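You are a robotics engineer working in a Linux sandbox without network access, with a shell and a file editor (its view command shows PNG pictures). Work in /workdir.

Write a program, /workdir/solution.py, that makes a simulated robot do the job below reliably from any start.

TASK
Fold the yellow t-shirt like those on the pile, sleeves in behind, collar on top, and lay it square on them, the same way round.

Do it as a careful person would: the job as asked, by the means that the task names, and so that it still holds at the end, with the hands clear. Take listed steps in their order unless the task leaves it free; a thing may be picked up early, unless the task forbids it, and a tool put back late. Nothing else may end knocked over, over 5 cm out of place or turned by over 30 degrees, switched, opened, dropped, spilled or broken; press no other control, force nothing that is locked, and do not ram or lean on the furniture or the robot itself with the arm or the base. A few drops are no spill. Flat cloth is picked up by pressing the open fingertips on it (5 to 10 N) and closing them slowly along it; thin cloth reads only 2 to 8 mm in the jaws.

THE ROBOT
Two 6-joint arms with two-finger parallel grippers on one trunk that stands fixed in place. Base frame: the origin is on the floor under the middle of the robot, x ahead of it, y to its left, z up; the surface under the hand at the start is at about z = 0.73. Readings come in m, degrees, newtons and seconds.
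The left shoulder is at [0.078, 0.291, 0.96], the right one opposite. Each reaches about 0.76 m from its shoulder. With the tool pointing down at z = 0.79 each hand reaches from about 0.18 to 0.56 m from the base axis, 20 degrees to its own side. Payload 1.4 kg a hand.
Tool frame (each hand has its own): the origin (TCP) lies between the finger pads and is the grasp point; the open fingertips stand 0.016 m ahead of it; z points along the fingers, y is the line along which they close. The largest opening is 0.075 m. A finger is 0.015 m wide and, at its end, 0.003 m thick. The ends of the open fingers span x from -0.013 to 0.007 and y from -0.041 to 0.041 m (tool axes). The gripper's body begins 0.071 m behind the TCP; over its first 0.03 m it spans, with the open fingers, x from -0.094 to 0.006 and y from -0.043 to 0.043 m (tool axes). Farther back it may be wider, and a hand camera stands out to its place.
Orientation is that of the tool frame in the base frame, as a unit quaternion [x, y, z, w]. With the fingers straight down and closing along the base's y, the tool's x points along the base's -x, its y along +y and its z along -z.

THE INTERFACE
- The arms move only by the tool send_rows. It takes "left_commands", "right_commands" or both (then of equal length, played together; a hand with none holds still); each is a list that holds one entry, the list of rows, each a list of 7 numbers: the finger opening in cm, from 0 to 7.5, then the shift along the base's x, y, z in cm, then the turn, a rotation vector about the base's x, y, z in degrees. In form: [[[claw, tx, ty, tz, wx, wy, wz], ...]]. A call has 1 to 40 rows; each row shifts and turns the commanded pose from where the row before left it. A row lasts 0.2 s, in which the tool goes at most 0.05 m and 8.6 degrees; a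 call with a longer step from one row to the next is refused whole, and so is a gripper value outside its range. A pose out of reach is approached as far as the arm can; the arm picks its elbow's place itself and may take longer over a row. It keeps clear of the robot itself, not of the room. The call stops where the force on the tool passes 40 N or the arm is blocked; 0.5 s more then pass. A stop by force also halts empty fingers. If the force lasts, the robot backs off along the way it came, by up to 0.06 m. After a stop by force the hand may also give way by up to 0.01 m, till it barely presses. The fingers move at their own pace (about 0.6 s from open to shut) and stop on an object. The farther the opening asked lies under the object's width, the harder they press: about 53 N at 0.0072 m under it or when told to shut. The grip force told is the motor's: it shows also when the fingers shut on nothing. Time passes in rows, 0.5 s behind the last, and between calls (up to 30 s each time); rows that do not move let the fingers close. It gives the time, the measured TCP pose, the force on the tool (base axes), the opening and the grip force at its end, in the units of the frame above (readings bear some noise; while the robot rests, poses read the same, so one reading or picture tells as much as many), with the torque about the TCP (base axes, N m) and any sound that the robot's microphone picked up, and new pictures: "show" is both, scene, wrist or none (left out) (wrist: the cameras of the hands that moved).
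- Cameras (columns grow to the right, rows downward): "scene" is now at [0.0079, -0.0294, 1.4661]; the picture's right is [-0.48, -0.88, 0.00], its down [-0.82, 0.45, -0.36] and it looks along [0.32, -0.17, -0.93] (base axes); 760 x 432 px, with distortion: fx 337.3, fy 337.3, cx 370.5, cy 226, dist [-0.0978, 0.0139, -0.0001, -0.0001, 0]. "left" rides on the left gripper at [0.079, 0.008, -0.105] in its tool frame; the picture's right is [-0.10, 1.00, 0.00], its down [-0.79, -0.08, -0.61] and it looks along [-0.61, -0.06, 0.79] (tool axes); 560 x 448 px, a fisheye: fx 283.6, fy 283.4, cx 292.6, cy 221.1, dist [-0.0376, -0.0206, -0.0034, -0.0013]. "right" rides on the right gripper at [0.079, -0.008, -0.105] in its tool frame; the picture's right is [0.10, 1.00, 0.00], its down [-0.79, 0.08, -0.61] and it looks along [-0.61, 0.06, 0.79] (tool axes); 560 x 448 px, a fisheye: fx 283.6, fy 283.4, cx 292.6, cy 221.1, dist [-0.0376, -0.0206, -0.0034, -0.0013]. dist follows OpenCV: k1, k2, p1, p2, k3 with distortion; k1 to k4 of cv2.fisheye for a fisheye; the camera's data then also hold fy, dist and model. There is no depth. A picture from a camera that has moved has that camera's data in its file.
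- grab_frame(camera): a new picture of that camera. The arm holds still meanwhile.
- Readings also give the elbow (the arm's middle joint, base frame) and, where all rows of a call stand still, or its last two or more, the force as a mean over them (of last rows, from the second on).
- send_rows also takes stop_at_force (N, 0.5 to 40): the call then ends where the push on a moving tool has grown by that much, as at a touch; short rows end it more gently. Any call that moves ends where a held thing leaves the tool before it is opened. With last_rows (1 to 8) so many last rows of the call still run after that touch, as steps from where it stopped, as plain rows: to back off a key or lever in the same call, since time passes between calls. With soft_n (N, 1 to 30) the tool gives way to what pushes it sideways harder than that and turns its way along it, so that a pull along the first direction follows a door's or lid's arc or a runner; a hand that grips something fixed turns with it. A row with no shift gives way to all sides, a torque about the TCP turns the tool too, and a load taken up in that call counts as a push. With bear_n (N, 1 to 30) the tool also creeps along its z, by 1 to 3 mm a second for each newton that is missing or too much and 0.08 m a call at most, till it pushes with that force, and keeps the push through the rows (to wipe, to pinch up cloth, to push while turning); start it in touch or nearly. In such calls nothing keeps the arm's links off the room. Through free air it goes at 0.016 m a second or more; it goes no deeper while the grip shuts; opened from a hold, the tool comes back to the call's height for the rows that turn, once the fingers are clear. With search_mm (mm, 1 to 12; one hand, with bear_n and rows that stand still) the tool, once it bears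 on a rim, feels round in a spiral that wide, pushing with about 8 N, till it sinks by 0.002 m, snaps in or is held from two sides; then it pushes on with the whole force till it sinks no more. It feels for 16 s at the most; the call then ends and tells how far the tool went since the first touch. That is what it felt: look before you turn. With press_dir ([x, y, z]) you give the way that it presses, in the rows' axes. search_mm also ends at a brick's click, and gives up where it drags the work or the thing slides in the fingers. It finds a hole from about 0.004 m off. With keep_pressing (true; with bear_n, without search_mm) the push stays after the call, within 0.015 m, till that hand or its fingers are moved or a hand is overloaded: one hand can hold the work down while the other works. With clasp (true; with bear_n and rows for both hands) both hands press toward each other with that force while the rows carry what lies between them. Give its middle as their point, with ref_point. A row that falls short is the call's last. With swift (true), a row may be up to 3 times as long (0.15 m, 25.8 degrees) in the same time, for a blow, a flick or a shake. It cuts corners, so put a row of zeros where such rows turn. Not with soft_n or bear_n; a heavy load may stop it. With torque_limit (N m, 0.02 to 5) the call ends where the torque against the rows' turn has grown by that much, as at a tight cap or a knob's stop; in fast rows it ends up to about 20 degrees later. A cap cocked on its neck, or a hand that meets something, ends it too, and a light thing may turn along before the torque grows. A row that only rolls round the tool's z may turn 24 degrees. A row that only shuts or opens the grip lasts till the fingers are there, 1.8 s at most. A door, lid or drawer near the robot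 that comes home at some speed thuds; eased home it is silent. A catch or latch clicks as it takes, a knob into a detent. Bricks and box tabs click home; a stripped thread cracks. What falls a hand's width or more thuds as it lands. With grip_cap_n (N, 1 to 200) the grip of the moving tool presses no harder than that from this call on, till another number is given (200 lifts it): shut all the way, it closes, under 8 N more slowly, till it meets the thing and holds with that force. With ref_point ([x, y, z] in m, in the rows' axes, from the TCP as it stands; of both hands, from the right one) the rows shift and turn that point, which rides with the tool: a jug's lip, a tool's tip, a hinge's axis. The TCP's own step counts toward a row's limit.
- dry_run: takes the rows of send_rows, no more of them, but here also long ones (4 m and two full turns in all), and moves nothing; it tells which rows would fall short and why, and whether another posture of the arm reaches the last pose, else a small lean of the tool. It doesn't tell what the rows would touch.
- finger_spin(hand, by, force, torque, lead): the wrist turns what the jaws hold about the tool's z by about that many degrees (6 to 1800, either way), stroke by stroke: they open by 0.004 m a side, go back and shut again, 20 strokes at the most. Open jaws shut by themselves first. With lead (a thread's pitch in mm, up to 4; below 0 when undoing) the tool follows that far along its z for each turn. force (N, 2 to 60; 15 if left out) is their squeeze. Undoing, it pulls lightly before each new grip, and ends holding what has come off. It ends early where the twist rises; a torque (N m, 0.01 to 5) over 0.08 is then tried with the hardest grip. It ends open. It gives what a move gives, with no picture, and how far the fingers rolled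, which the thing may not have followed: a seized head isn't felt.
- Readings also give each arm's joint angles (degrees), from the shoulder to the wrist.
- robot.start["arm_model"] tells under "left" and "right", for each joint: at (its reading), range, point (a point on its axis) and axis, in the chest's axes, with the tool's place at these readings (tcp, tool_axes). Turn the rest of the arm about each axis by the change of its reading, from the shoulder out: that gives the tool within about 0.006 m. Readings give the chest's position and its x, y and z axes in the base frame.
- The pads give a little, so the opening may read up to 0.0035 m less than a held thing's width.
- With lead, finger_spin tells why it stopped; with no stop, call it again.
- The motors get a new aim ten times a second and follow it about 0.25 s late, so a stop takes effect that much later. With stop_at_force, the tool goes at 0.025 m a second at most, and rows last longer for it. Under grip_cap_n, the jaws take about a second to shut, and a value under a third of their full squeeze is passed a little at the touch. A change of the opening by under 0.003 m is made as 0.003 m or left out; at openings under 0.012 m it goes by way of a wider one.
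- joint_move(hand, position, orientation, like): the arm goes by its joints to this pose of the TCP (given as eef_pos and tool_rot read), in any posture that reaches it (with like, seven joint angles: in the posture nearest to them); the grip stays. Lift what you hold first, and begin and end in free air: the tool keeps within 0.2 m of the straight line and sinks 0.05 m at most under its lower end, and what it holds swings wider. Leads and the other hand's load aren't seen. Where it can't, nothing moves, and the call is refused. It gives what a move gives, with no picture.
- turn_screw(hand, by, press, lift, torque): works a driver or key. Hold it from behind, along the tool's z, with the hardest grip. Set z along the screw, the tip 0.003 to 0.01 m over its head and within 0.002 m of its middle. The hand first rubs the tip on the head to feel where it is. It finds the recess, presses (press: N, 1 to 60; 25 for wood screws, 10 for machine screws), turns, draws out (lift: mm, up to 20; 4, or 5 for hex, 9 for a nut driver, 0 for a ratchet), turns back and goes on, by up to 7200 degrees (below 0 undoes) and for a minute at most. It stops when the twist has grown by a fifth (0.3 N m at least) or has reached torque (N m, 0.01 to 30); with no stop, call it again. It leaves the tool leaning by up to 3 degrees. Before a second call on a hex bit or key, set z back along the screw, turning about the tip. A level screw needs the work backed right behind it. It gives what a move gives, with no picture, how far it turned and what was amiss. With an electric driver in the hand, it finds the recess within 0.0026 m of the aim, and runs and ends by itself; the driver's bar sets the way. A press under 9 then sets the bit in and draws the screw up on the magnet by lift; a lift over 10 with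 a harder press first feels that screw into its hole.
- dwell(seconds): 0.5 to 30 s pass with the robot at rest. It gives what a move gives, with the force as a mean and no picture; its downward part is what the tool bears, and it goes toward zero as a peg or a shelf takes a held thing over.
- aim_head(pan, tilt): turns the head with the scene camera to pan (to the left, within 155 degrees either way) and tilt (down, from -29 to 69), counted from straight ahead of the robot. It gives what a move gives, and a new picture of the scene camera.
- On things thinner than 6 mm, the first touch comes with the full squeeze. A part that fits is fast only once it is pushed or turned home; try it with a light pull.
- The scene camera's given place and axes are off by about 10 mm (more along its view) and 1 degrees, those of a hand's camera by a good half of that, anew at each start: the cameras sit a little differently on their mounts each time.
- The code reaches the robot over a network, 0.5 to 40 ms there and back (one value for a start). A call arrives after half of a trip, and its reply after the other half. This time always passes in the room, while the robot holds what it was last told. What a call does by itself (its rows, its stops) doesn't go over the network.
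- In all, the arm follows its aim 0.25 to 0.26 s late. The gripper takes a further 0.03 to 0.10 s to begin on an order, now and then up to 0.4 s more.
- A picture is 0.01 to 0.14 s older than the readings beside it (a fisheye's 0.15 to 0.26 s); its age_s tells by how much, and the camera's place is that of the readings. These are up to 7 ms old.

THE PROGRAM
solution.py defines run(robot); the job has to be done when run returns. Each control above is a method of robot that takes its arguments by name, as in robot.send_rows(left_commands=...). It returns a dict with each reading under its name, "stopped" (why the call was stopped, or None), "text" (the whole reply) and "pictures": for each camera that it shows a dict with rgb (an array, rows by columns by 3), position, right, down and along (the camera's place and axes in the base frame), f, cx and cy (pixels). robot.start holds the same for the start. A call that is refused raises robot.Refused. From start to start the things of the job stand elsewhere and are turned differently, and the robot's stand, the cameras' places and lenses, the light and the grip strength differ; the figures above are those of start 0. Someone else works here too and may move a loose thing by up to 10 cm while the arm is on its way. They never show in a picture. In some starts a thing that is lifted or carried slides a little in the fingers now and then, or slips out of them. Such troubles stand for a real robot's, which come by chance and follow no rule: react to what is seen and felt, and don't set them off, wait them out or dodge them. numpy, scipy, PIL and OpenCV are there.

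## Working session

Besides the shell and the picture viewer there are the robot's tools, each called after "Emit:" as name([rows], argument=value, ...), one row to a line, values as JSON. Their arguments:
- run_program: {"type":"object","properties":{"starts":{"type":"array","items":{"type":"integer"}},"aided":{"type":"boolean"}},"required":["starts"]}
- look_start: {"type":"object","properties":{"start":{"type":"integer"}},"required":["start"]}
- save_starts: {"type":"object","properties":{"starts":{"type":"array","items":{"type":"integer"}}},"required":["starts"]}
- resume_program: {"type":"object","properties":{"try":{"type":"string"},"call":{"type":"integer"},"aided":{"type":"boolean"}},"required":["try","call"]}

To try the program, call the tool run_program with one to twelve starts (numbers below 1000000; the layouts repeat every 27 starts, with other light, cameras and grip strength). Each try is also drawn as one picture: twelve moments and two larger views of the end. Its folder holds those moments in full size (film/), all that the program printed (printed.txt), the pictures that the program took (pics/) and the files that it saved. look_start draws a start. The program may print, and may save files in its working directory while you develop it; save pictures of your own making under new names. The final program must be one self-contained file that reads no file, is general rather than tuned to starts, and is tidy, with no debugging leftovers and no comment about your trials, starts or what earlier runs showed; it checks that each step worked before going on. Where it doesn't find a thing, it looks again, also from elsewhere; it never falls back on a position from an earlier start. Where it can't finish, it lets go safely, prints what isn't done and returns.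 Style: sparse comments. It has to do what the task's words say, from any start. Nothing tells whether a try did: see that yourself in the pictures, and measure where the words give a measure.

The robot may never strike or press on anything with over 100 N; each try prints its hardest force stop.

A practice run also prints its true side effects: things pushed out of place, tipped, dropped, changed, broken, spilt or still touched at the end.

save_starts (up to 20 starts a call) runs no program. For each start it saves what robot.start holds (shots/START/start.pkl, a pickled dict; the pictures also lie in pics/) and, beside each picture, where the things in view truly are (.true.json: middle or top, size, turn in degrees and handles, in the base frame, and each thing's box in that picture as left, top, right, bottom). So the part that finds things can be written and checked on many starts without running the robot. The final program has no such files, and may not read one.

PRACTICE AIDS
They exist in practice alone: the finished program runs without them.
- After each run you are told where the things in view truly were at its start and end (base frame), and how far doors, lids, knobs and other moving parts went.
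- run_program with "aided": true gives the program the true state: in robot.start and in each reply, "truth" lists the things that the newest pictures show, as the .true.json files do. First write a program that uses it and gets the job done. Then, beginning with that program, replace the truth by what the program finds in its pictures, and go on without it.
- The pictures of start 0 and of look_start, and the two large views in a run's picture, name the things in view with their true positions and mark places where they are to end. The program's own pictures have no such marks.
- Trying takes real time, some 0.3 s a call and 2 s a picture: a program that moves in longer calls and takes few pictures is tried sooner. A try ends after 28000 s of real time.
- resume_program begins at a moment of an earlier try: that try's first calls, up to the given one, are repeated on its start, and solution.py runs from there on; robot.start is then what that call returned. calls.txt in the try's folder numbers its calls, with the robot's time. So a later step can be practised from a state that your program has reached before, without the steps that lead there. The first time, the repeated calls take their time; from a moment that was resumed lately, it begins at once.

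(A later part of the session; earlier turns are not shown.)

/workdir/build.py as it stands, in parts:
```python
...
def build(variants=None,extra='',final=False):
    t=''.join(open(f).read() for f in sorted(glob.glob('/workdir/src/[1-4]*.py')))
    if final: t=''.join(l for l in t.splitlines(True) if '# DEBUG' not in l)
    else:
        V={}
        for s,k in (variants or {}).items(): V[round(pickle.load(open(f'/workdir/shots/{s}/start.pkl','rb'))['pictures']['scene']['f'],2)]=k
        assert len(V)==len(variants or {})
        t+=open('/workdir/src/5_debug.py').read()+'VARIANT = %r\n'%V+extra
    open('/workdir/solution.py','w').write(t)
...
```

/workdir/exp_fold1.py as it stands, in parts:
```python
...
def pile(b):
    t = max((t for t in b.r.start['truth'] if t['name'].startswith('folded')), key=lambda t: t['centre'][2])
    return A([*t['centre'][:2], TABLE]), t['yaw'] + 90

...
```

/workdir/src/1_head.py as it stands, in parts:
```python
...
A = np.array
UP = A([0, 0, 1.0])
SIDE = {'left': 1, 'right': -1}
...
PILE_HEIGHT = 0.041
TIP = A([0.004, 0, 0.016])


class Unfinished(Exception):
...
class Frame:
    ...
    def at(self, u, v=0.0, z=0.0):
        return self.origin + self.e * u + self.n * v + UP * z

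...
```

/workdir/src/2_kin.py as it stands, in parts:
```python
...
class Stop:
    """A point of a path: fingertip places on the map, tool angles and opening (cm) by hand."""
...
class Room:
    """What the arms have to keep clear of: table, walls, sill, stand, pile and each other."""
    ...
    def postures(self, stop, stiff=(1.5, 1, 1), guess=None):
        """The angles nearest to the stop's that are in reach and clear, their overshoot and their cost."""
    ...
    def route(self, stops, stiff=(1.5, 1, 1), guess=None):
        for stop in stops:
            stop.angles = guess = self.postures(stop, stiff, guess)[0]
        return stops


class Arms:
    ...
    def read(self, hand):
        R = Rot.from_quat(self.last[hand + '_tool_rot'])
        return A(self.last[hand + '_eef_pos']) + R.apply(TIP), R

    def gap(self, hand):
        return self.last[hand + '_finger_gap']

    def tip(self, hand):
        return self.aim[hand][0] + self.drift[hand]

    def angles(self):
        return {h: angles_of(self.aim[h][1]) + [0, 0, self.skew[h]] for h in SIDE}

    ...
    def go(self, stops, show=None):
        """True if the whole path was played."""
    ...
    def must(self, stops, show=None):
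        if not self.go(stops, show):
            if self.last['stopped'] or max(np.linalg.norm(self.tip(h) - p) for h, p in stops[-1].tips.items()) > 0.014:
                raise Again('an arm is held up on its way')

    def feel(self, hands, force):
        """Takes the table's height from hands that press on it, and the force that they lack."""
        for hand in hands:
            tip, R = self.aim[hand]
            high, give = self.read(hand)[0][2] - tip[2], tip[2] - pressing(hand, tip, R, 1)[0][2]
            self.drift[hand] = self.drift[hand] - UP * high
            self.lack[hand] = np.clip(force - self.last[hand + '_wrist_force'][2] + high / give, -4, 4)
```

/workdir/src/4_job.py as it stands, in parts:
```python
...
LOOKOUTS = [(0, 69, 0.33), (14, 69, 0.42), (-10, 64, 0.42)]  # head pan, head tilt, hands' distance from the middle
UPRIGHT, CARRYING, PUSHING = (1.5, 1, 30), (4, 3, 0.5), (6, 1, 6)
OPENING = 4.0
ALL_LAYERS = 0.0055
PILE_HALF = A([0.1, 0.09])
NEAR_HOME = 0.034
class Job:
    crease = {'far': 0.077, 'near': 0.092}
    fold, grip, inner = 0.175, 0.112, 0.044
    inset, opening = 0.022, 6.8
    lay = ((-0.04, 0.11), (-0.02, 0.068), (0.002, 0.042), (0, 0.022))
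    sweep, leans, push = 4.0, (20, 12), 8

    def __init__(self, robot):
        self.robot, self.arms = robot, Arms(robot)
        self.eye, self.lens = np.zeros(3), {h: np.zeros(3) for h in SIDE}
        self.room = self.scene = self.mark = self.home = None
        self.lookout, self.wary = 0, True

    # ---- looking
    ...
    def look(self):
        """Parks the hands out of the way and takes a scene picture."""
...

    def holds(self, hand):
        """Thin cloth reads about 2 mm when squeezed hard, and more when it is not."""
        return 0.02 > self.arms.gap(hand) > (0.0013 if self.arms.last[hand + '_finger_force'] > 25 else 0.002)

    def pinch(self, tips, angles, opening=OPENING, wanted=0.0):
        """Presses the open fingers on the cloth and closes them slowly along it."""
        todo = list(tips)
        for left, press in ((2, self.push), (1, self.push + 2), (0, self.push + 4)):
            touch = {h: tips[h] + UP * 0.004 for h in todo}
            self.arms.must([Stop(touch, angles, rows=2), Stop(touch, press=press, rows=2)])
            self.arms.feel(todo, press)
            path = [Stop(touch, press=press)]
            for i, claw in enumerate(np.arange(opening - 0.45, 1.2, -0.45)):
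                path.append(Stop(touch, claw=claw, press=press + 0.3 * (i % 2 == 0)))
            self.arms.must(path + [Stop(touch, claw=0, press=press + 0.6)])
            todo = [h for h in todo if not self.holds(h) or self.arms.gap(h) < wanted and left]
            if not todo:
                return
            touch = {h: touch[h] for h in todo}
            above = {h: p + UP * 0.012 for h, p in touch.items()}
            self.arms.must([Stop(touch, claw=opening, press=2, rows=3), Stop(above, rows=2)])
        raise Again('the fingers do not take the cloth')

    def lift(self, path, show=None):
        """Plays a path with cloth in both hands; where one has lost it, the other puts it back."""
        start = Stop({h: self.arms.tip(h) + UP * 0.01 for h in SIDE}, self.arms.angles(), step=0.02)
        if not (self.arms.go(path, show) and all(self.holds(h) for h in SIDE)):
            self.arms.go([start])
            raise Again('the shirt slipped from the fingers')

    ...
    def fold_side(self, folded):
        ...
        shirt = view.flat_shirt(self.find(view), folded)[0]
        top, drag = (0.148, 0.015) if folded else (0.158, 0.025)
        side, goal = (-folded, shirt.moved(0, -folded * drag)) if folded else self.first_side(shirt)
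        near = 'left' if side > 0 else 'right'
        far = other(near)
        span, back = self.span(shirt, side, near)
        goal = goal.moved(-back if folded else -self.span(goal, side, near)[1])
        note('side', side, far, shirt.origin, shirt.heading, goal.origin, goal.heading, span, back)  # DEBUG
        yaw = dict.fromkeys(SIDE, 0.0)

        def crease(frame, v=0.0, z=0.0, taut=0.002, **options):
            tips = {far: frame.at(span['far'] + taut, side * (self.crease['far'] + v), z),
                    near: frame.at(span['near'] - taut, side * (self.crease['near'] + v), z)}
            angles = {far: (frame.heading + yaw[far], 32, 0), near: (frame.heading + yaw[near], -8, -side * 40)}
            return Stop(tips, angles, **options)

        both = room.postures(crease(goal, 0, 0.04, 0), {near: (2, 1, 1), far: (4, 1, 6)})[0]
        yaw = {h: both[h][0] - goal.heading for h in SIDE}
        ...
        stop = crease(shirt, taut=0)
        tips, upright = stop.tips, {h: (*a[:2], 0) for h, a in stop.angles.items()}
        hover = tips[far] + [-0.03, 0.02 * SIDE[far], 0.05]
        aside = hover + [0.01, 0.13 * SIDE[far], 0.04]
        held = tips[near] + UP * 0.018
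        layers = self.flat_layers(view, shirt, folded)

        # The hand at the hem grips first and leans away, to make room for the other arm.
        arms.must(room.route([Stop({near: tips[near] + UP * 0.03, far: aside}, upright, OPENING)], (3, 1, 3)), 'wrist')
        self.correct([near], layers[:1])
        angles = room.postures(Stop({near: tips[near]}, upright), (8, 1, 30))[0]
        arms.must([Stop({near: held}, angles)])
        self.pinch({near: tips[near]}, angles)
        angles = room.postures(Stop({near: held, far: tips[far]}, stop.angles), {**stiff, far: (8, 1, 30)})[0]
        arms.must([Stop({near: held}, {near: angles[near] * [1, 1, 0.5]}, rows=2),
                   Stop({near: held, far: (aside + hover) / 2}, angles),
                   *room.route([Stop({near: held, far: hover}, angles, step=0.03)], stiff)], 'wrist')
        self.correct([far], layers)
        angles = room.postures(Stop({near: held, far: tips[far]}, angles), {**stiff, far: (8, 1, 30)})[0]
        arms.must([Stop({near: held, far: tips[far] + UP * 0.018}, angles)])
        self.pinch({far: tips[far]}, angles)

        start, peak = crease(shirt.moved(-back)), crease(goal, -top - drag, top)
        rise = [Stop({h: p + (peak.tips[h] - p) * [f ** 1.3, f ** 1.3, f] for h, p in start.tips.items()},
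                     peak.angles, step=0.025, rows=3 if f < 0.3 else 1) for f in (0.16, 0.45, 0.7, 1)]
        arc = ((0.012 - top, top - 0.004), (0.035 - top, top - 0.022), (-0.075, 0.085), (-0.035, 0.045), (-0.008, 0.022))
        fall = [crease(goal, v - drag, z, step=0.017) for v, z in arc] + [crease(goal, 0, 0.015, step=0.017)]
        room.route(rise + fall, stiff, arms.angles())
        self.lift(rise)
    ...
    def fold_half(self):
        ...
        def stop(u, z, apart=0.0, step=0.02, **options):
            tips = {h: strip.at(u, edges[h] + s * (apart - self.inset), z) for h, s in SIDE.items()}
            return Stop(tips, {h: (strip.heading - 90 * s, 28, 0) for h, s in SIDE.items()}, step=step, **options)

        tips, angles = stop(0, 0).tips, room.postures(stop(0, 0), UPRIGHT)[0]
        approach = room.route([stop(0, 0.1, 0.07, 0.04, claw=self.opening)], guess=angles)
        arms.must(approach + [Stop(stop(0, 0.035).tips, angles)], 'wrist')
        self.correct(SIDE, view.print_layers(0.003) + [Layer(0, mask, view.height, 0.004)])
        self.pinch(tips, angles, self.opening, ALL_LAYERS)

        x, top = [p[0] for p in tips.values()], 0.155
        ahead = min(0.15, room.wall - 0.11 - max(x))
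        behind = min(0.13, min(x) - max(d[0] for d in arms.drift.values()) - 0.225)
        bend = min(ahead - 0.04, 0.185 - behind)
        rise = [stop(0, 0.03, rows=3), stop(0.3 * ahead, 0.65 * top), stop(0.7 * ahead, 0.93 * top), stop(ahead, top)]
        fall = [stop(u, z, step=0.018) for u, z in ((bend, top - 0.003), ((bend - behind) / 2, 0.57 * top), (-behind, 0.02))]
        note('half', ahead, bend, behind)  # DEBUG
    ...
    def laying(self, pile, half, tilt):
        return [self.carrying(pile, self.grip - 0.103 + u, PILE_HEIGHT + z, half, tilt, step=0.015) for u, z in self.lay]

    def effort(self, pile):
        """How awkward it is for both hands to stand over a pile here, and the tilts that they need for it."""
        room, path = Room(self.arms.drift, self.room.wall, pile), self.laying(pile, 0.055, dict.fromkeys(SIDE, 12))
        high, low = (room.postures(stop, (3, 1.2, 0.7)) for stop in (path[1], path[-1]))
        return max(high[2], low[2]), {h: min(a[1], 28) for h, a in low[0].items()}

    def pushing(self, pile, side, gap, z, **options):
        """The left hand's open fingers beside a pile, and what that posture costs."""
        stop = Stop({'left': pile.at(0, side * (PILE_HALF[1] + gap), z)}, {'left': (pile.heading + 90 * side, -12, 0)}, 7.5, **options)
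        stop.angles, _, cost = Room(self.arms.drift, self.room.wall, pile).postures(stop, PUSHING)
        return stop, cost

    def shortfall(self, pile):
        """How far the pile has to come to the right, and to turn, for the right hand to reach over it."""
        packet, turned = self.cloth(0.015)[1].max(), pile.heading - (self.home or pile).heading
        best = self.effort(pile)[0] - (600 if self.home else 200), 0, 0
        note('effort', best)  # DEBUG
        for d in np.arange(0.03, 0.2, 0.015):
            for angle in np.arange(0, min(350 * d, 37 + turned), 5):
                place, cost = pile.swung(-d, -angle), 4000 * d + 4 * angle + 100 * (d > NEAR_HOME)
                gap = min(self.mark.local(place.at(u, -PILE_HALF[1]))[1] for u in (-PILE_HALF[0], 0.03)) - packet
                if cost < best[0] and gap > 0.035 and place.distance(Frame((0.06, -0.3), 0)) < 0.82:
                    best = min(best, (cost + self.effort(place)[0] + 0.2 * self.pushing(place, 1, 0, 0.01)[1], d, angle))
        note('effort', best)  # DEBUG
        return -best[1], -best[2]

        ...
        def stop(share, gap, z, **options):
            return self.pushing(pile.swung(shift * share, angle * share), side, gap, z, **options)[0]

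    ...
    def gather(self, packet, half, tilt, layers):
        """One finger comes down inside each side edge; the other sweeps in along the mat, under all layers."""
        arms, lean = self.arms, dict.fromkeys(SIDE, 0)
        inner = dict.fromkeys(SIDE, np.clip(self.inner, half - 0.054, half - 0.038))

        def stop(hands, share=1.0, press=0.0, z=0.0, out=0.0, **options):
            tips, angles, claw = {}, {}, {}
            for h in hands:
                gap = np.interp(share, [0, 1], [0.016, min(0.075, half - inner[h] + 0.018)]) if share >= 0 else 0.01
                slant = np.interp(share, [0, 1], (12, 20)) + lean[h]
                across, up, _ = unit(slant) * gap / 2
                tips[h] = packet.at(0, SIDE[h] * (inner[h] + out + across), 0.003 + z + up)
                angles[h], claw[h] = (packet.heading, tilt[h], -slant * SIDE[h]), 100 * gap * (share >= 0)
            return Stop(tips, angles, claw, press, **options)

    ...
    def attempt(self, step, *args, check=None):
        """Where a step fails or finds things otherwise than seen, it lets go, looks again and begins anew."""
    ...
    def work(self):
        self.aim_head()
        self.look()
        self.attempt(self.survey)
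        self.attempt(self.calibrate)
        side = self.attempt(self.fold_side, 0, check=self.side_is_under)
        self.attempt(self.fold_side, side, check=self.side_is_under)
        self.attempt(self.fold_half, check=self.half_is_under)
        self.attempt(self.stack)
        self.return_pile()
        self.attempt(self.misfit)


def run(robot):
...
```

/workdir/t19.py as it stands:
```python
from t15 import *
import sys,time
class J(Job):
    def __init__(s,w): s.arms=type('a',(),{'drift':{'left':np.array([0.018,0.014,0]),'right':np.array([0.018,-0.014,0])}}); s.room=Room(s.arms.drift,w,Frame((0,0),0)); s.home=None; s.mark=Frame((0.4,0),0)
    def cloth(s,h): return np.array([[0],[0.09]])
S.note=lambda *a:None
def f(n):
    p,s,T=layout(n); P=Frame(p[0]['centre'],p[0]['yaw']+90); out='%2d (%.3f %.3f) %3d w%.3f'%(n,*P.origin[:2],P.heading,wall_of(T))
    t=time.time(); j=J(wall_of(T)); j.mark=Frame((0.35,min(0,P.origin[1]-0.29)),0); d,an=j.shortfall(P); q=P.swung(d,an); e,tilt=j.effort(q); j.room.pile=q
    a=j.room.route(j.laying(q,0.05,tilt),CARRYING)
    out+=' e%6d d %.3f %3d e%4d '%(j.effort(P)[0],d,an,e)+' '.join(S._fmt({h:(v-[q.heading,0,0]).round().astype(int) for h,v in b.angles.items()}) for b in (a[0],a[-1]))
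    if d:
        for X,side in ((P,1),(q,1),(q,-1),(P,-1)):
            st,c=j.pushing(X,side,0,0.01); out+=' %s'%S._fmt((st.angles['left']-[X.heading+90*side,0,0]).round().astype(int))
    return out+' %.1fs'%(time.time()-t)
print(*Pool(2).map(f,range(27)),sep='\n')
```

```bash
cd /workdir && cp -r src src_032 && python3 - <<'E'
def sub(f,a,b):
    t=open(f).read(); assert t.count(a)==1,(f,a,t.count(a)); open(f,'w').write(t.replace(a,b))
K,J='src/2_kin.py','src/4_job.py'
sub(K,'''            self.lack[hand] = np.clip(force - self.last[hand + '_wrist_force'][2] + high / give, -4, 4)
''','''            self.lack[hand] = np.clip(force - self.last[hand + '_wrist_force'][2] + high / give, -1.5, 3)
''')
sub(K,'''    def tip(self, hand):''','''    def thickness(self, hand):
        """Cloth reads thinner once the full squeeze has set in."""
        return self.gap(hand) + 0.0008 * (self.last[hand + '_finger_force'] > 25)

    def holds(self, hand, least=ONE_PLY):
        return least < self.thickness(hand) < 0.02

    def tip(self, hand):''')
sub('src/1_head.py','TIP = A([0.004, 0, 0.016])\n','TIP = A([0.004, 0, 0.016])\nONE_PLY, TWO_PLIES, ALL_PLIES = 0.002, 0.0029, 0.0055\n')
t=open(J).read(); a=t.index('    def holds('); b=t.index('    def pinch('); t=t[:a]+t[b:]
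t=t.replace('OPENING = 4.0\nALL_LAYERS = 0.0055\n','').replace('self.holds(h) for h in SIDE','self.arms.holds(h) for h in SIDE'); open(J,'w').write(t)
sub(J,'def pinch(self, tips, angles, opening=OPENING, wanted=0.0):','def pinch(self, tips, angles, opening, wanted=TWO_PLIES):')
sub(J,'''            todo = [h for h in todo if not self.holds(h) or self.arms.gap(h) < wanted and left]
''','''            todo = [h for h in todo if not self.arms.holds(h, wanted if left else ONE_PLY)]
''')
sub(J,'''            touch = {h: touch[h] for h in todo}
            above = {h: p + UP * 0.012 for h, p in touch.items()}
            self.arms.must([Stop(touch, claw=opening, press=2, rows=3), Stop(above, rows=2)])
''','''            touch, wider = {h: touch[h] for h in todo}, min(7.5, opening + 1.2)
            above = {h: p + UP * 0.012 for h, p in touch.items()}
            self.arms.must([Stop(touch, claw=opening, press=2, rows=3), Stop(above, claw=wider, rows=2)])
            opening = wider
''')
sub(J,'far: aside}, upright, OPENING)]','far: aside}, upright, self.opening)]')
sub(J,'self.pinch({near: tips[near]}, angles)','self.pinch({near: tips[near]}, angles, opening[near])')
sub(J,'self.pinch({far: tips[far]}, angles)','self.pinch({far: tips[far]}, angles, opening[far])')
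sub(J,'upright, self.opening)]','upright, opening)]')
sub(J,"        yaw = dict.fromkeys(SIDE, 0.0)\n","        yaw, opening = dict.fromkeys(SIDE, 0.0), {near: 4.6, far: 4.0}\n")
sub(J,'self.opening, ALL_LAYERS)','self.opening, ALL_PLIES)')
sub(J,"crease = {'far': 0.077, 'near': 0.092}","crease = {'far': 0.078, 'near': 0.088}")
sub(J,"fold, grip, inner = 0.175, 0.112, 0.044","fold, grip, inner = 0.175, 0.112, 0.048")
sub(J,"half - 0.054, half - 0.038","half - 0.05, half - 0.04")
sub(J,"half - inner[h] + 0.018","half - inner[h] + 0.016")
sub(J,"slant = np.interp(share, [0, 1], (12, 20)) + lean[h]","slant = np.interp(gap, [0.015, 0.056], self.leans) + lean[h]")
sub(J,"4.0, (20, 12), 8","4.0, (20, 12.5), 8")
sub(J,'''            arms.feel(todo, press)
            swept = arms.go([stop(todo, share, 2) for share in (*np.linspace(1, 0, 12), -1)])
            if swept:
                todo = [h for h in todo if not (self.holds(h) and (arms.gap(h) > ALL_LAYERS or not left))]
''','''            arms.feel(todo, 2)
            arms.must([stop(todo, press=press, rows=2)])
            arms.feel(todo, press)
            swept = arms.go([stop(todo, share, press) for share in (*np.linspace(1, 0, 12), -1)])
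            if swept:
                todo = [h for h in todo if not arms.holds(h, ALL_PLIES if left else ONE_PLY)]
''')
sub(J,"self.laying(pile, 0.055, dict.fromkeys(SIDE, 12))","self.laying(pile, 0.049, dict.fromkeys(SIDE, 12))")
sub(J,"(600 if self.home else 200)","(250 if self.home else 100)")
sub(J,"(4, 3, 0.5), (6, 1, 6)","(4, 3, 0.5), (6, 3, 2)")
sub(J,'''        stop = Stop({'left': pile.at(0, side * (PILE_HALF[1] + gap), z)}, {'left': (pile.heading + 90 * side, -12, 0)}, 7.5, **options)
        stop.angles, _, cost = Room(self.arms.drift, self.room.wall, pile).postures(stop, PUSHING)
''','''        stop = Stop({'left': pile.at(0, side * (PILE_HALF[1] + gap), z)}, {'left': (pile.heading + 90 * side, -12, 0)}, **options)
        stop.angles, _, cost = Room(self.arms.drift, self.room.wall, pile).postures(stop, PUSHING)
        stop.claw = {'left': np.interp(abs(stop.angles['left'][2]), [7, 12, 20], [7.5, 5, 3.5])}
''')
sub(J,"min(350 * d, 37 + turned)","min(350 * d, 27 + turned)")
sub(J,"        self.attempt(self.misfit)\n","        self.attempt(self.misfit)\n        inspect(self)  # DEBUG\n")
open('src/5_debug.py','a').write('''def inspect(j):
    P = j.room.pile
    j.arms.go(j.room.route([Stop({'left': P.at(0.0, 0.0, 0.24)}, {'left': (P.heading, -25, 0)}, 7.5)], (1, 1, 1)), 'wrist'); j.look()
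''')
E
python3 b.py && python3 fake.py 14 | cut -c1-150 | tail -4; sed -i 's/j.laying(q,0.05,tilt)/j.laying(q,0.049,tilt)/' t19.py; python3 t19.py | grep -v 'd 0.000   0 e *[0-9]\{1,2\} '
```

```text
  #pile [0.408,0.392,0.73] -26.736 0 0
  #packet [0.342,0.013,0.73] -1.091 [[0.094,-0.09],[0.091,-0.093],[0.095,-0.097],[0.098,-0.098],[0.096,-0.098]] 0.214
  #pile print 0.000 0.000
  #top [-0.036,-0.015] 5.667
 0 (0.483 0.358)  16 w0.642 e  1398 d -0.030 -10 e 477 l[0,21,-35] r[0,28,49] l[0,21,-32] r[-1,30,61] [0,-12,0] [0,-12,-5] [-1,-11,18] [-1,-7,25] 7.1s
 1 (0.499 0.364) -27 w0.743 e   272 d 0.000   0 e 272 l[0,15,-19] r[0,15,62] l[0,16,-20] r[0,15,64] 1.6s
 2 (0.348 0.448)   7 w0.692 e  2542 d -0.030 -10 e 171 l[0,12,-7] r[3,13,59] l[0,12,-9] r[0,18,59] [0,-4,-1] [0,-6,2] [0,-12,0] [0,-12,0] 2.2s
 6 (0.408 0.450)   6 w0.643 e 33506 d -0.060 -20 e 104 l[0,12,-17] r[0,15,54] l[0,12,-22] r[0,15,55] [0,-6,-1] [0,-10,1] [0,-12,0] [0,-12,0] 4.9s
 7 (0.512 0.317) -14 w0.742 e   135 d 0.000   0 e 135 l[0,16,-35] r[0,17,51] l[0,17,-34] r[0,17,55] 0.5s
 8 (0.388 0.383)  23 w0.642 e   676 d -0.030 -10 e 198 l[0,12,-31] r[0,23,47] l[0,12,-29] r[0,23,56] [0,-10,-1] [0,-9,-1] [0,-12,0] [0,-12,2] 1.3s
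 9 (0.529 0.250)  16 w0.692 e   421 d 0.000   0 e 421 l[0,12,-35] r[0,29,46] l[0,12,-35] r[-2,33,54] 1.4s
10 (0.394 0.407)  -6 w0.642 e   225 d 0.000   0 e 225 l[0,12,-12] r[0,19,57] l[0,12,-14] r[0,19,63] 0.6s
11 (0.422 0.313)  15 w0.692 e   142 d 0.000   0 e 142 l[0,12,-35] r[0,22,42] l[0,12,-35] r[0,22,52] 0.4s
12 (0.414 0.509) -20 w0.642 e188678 d -0.105   0 e 112 l[0,12,-11] r[3,7,58] l[0,12,-16] r[0,13,56] [0,-6,-5] [0,-11,1] [0,-12,0] [2,-15,-3] 8.7s
13 (0.394 0.434) -31 w0.692 e   418 d -0.030   0 e 126 l[0,12,-13] r[-2,15,80] l[0,12,-21] r[0,11,55] [0,-12,0] [0,-12,0] [0,-12,0] [1,-13,-1] 1.2s
15 (0.364 0.475)   2 w0.742 e 39503 d -0.060 -20 e  99 l[0,12,-8] r[7,0,62] l[0,12,-13] r[0,13,55] [0,-4,0] [0,-10,2] [0,-12,0] [0,-12,0] 4.6s
17 (0.493 0.470) -10 w0.742 e204322 d -0.120 -10 e  81 l[0,12,-28] r[0,14,52] l[0,12,-33] r[0,14,53] [1,-6,-10] [0,-12,0] [0,-12,0] [0,-12,0] 8.0s
18 (0.346 0.380)  16 w0.693 e   195 d 0.000   0 e 195 l[0,12,-22] r[0,23,47] l[0,12,-19] r[0,23,56] 0.5s
19 (0.468 0.353)   6 w0.642 e   459 d 0.000   0 e 459 l[0,16,-32] r[0,29,52] l[0,16,-32] r[-1,30,65] 1.3s
22 (0.511 0.274)  32 w0.742 e  1114 d -0.060 -20 e 210 l[0,12,-35] r[0,26,40] l[0,12,-35] r[0,26,52] [0,-12,0] [0,-12,0] [-1,-7,12] [-1,-7,16] 1.2s
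24 (0.551 0.469)   2 w0.692 e424226 d -0.195  -5 e 480 l[0,28,-35] r[0,25,48] l[1,31,-35] r[0,25,57] [1,-7,-14] [1,-11,-19] [-1,-12,12] [-1,-11,19] 12.1s
25 (0.331 0.464) -12 w0.642 e  6329 d -0.045   0 e 197 l[-1,8,-7] r[5,-6,71] l[0,12,-9] r[0,4,57] [0,-6,4] [0,-7,3] [0,-12,0] [0,-12,0] 7.5s
26 (0.273 0.429)   7 w0.642 e  1010 d -0.030   0 e 221 l[0,4,-12] r[2,4,65] l[0,3,-12] r[0,7,56] [0,-2,0] [0,-3,0] [0,-12,0] [0,-12,0] 3.2s
```

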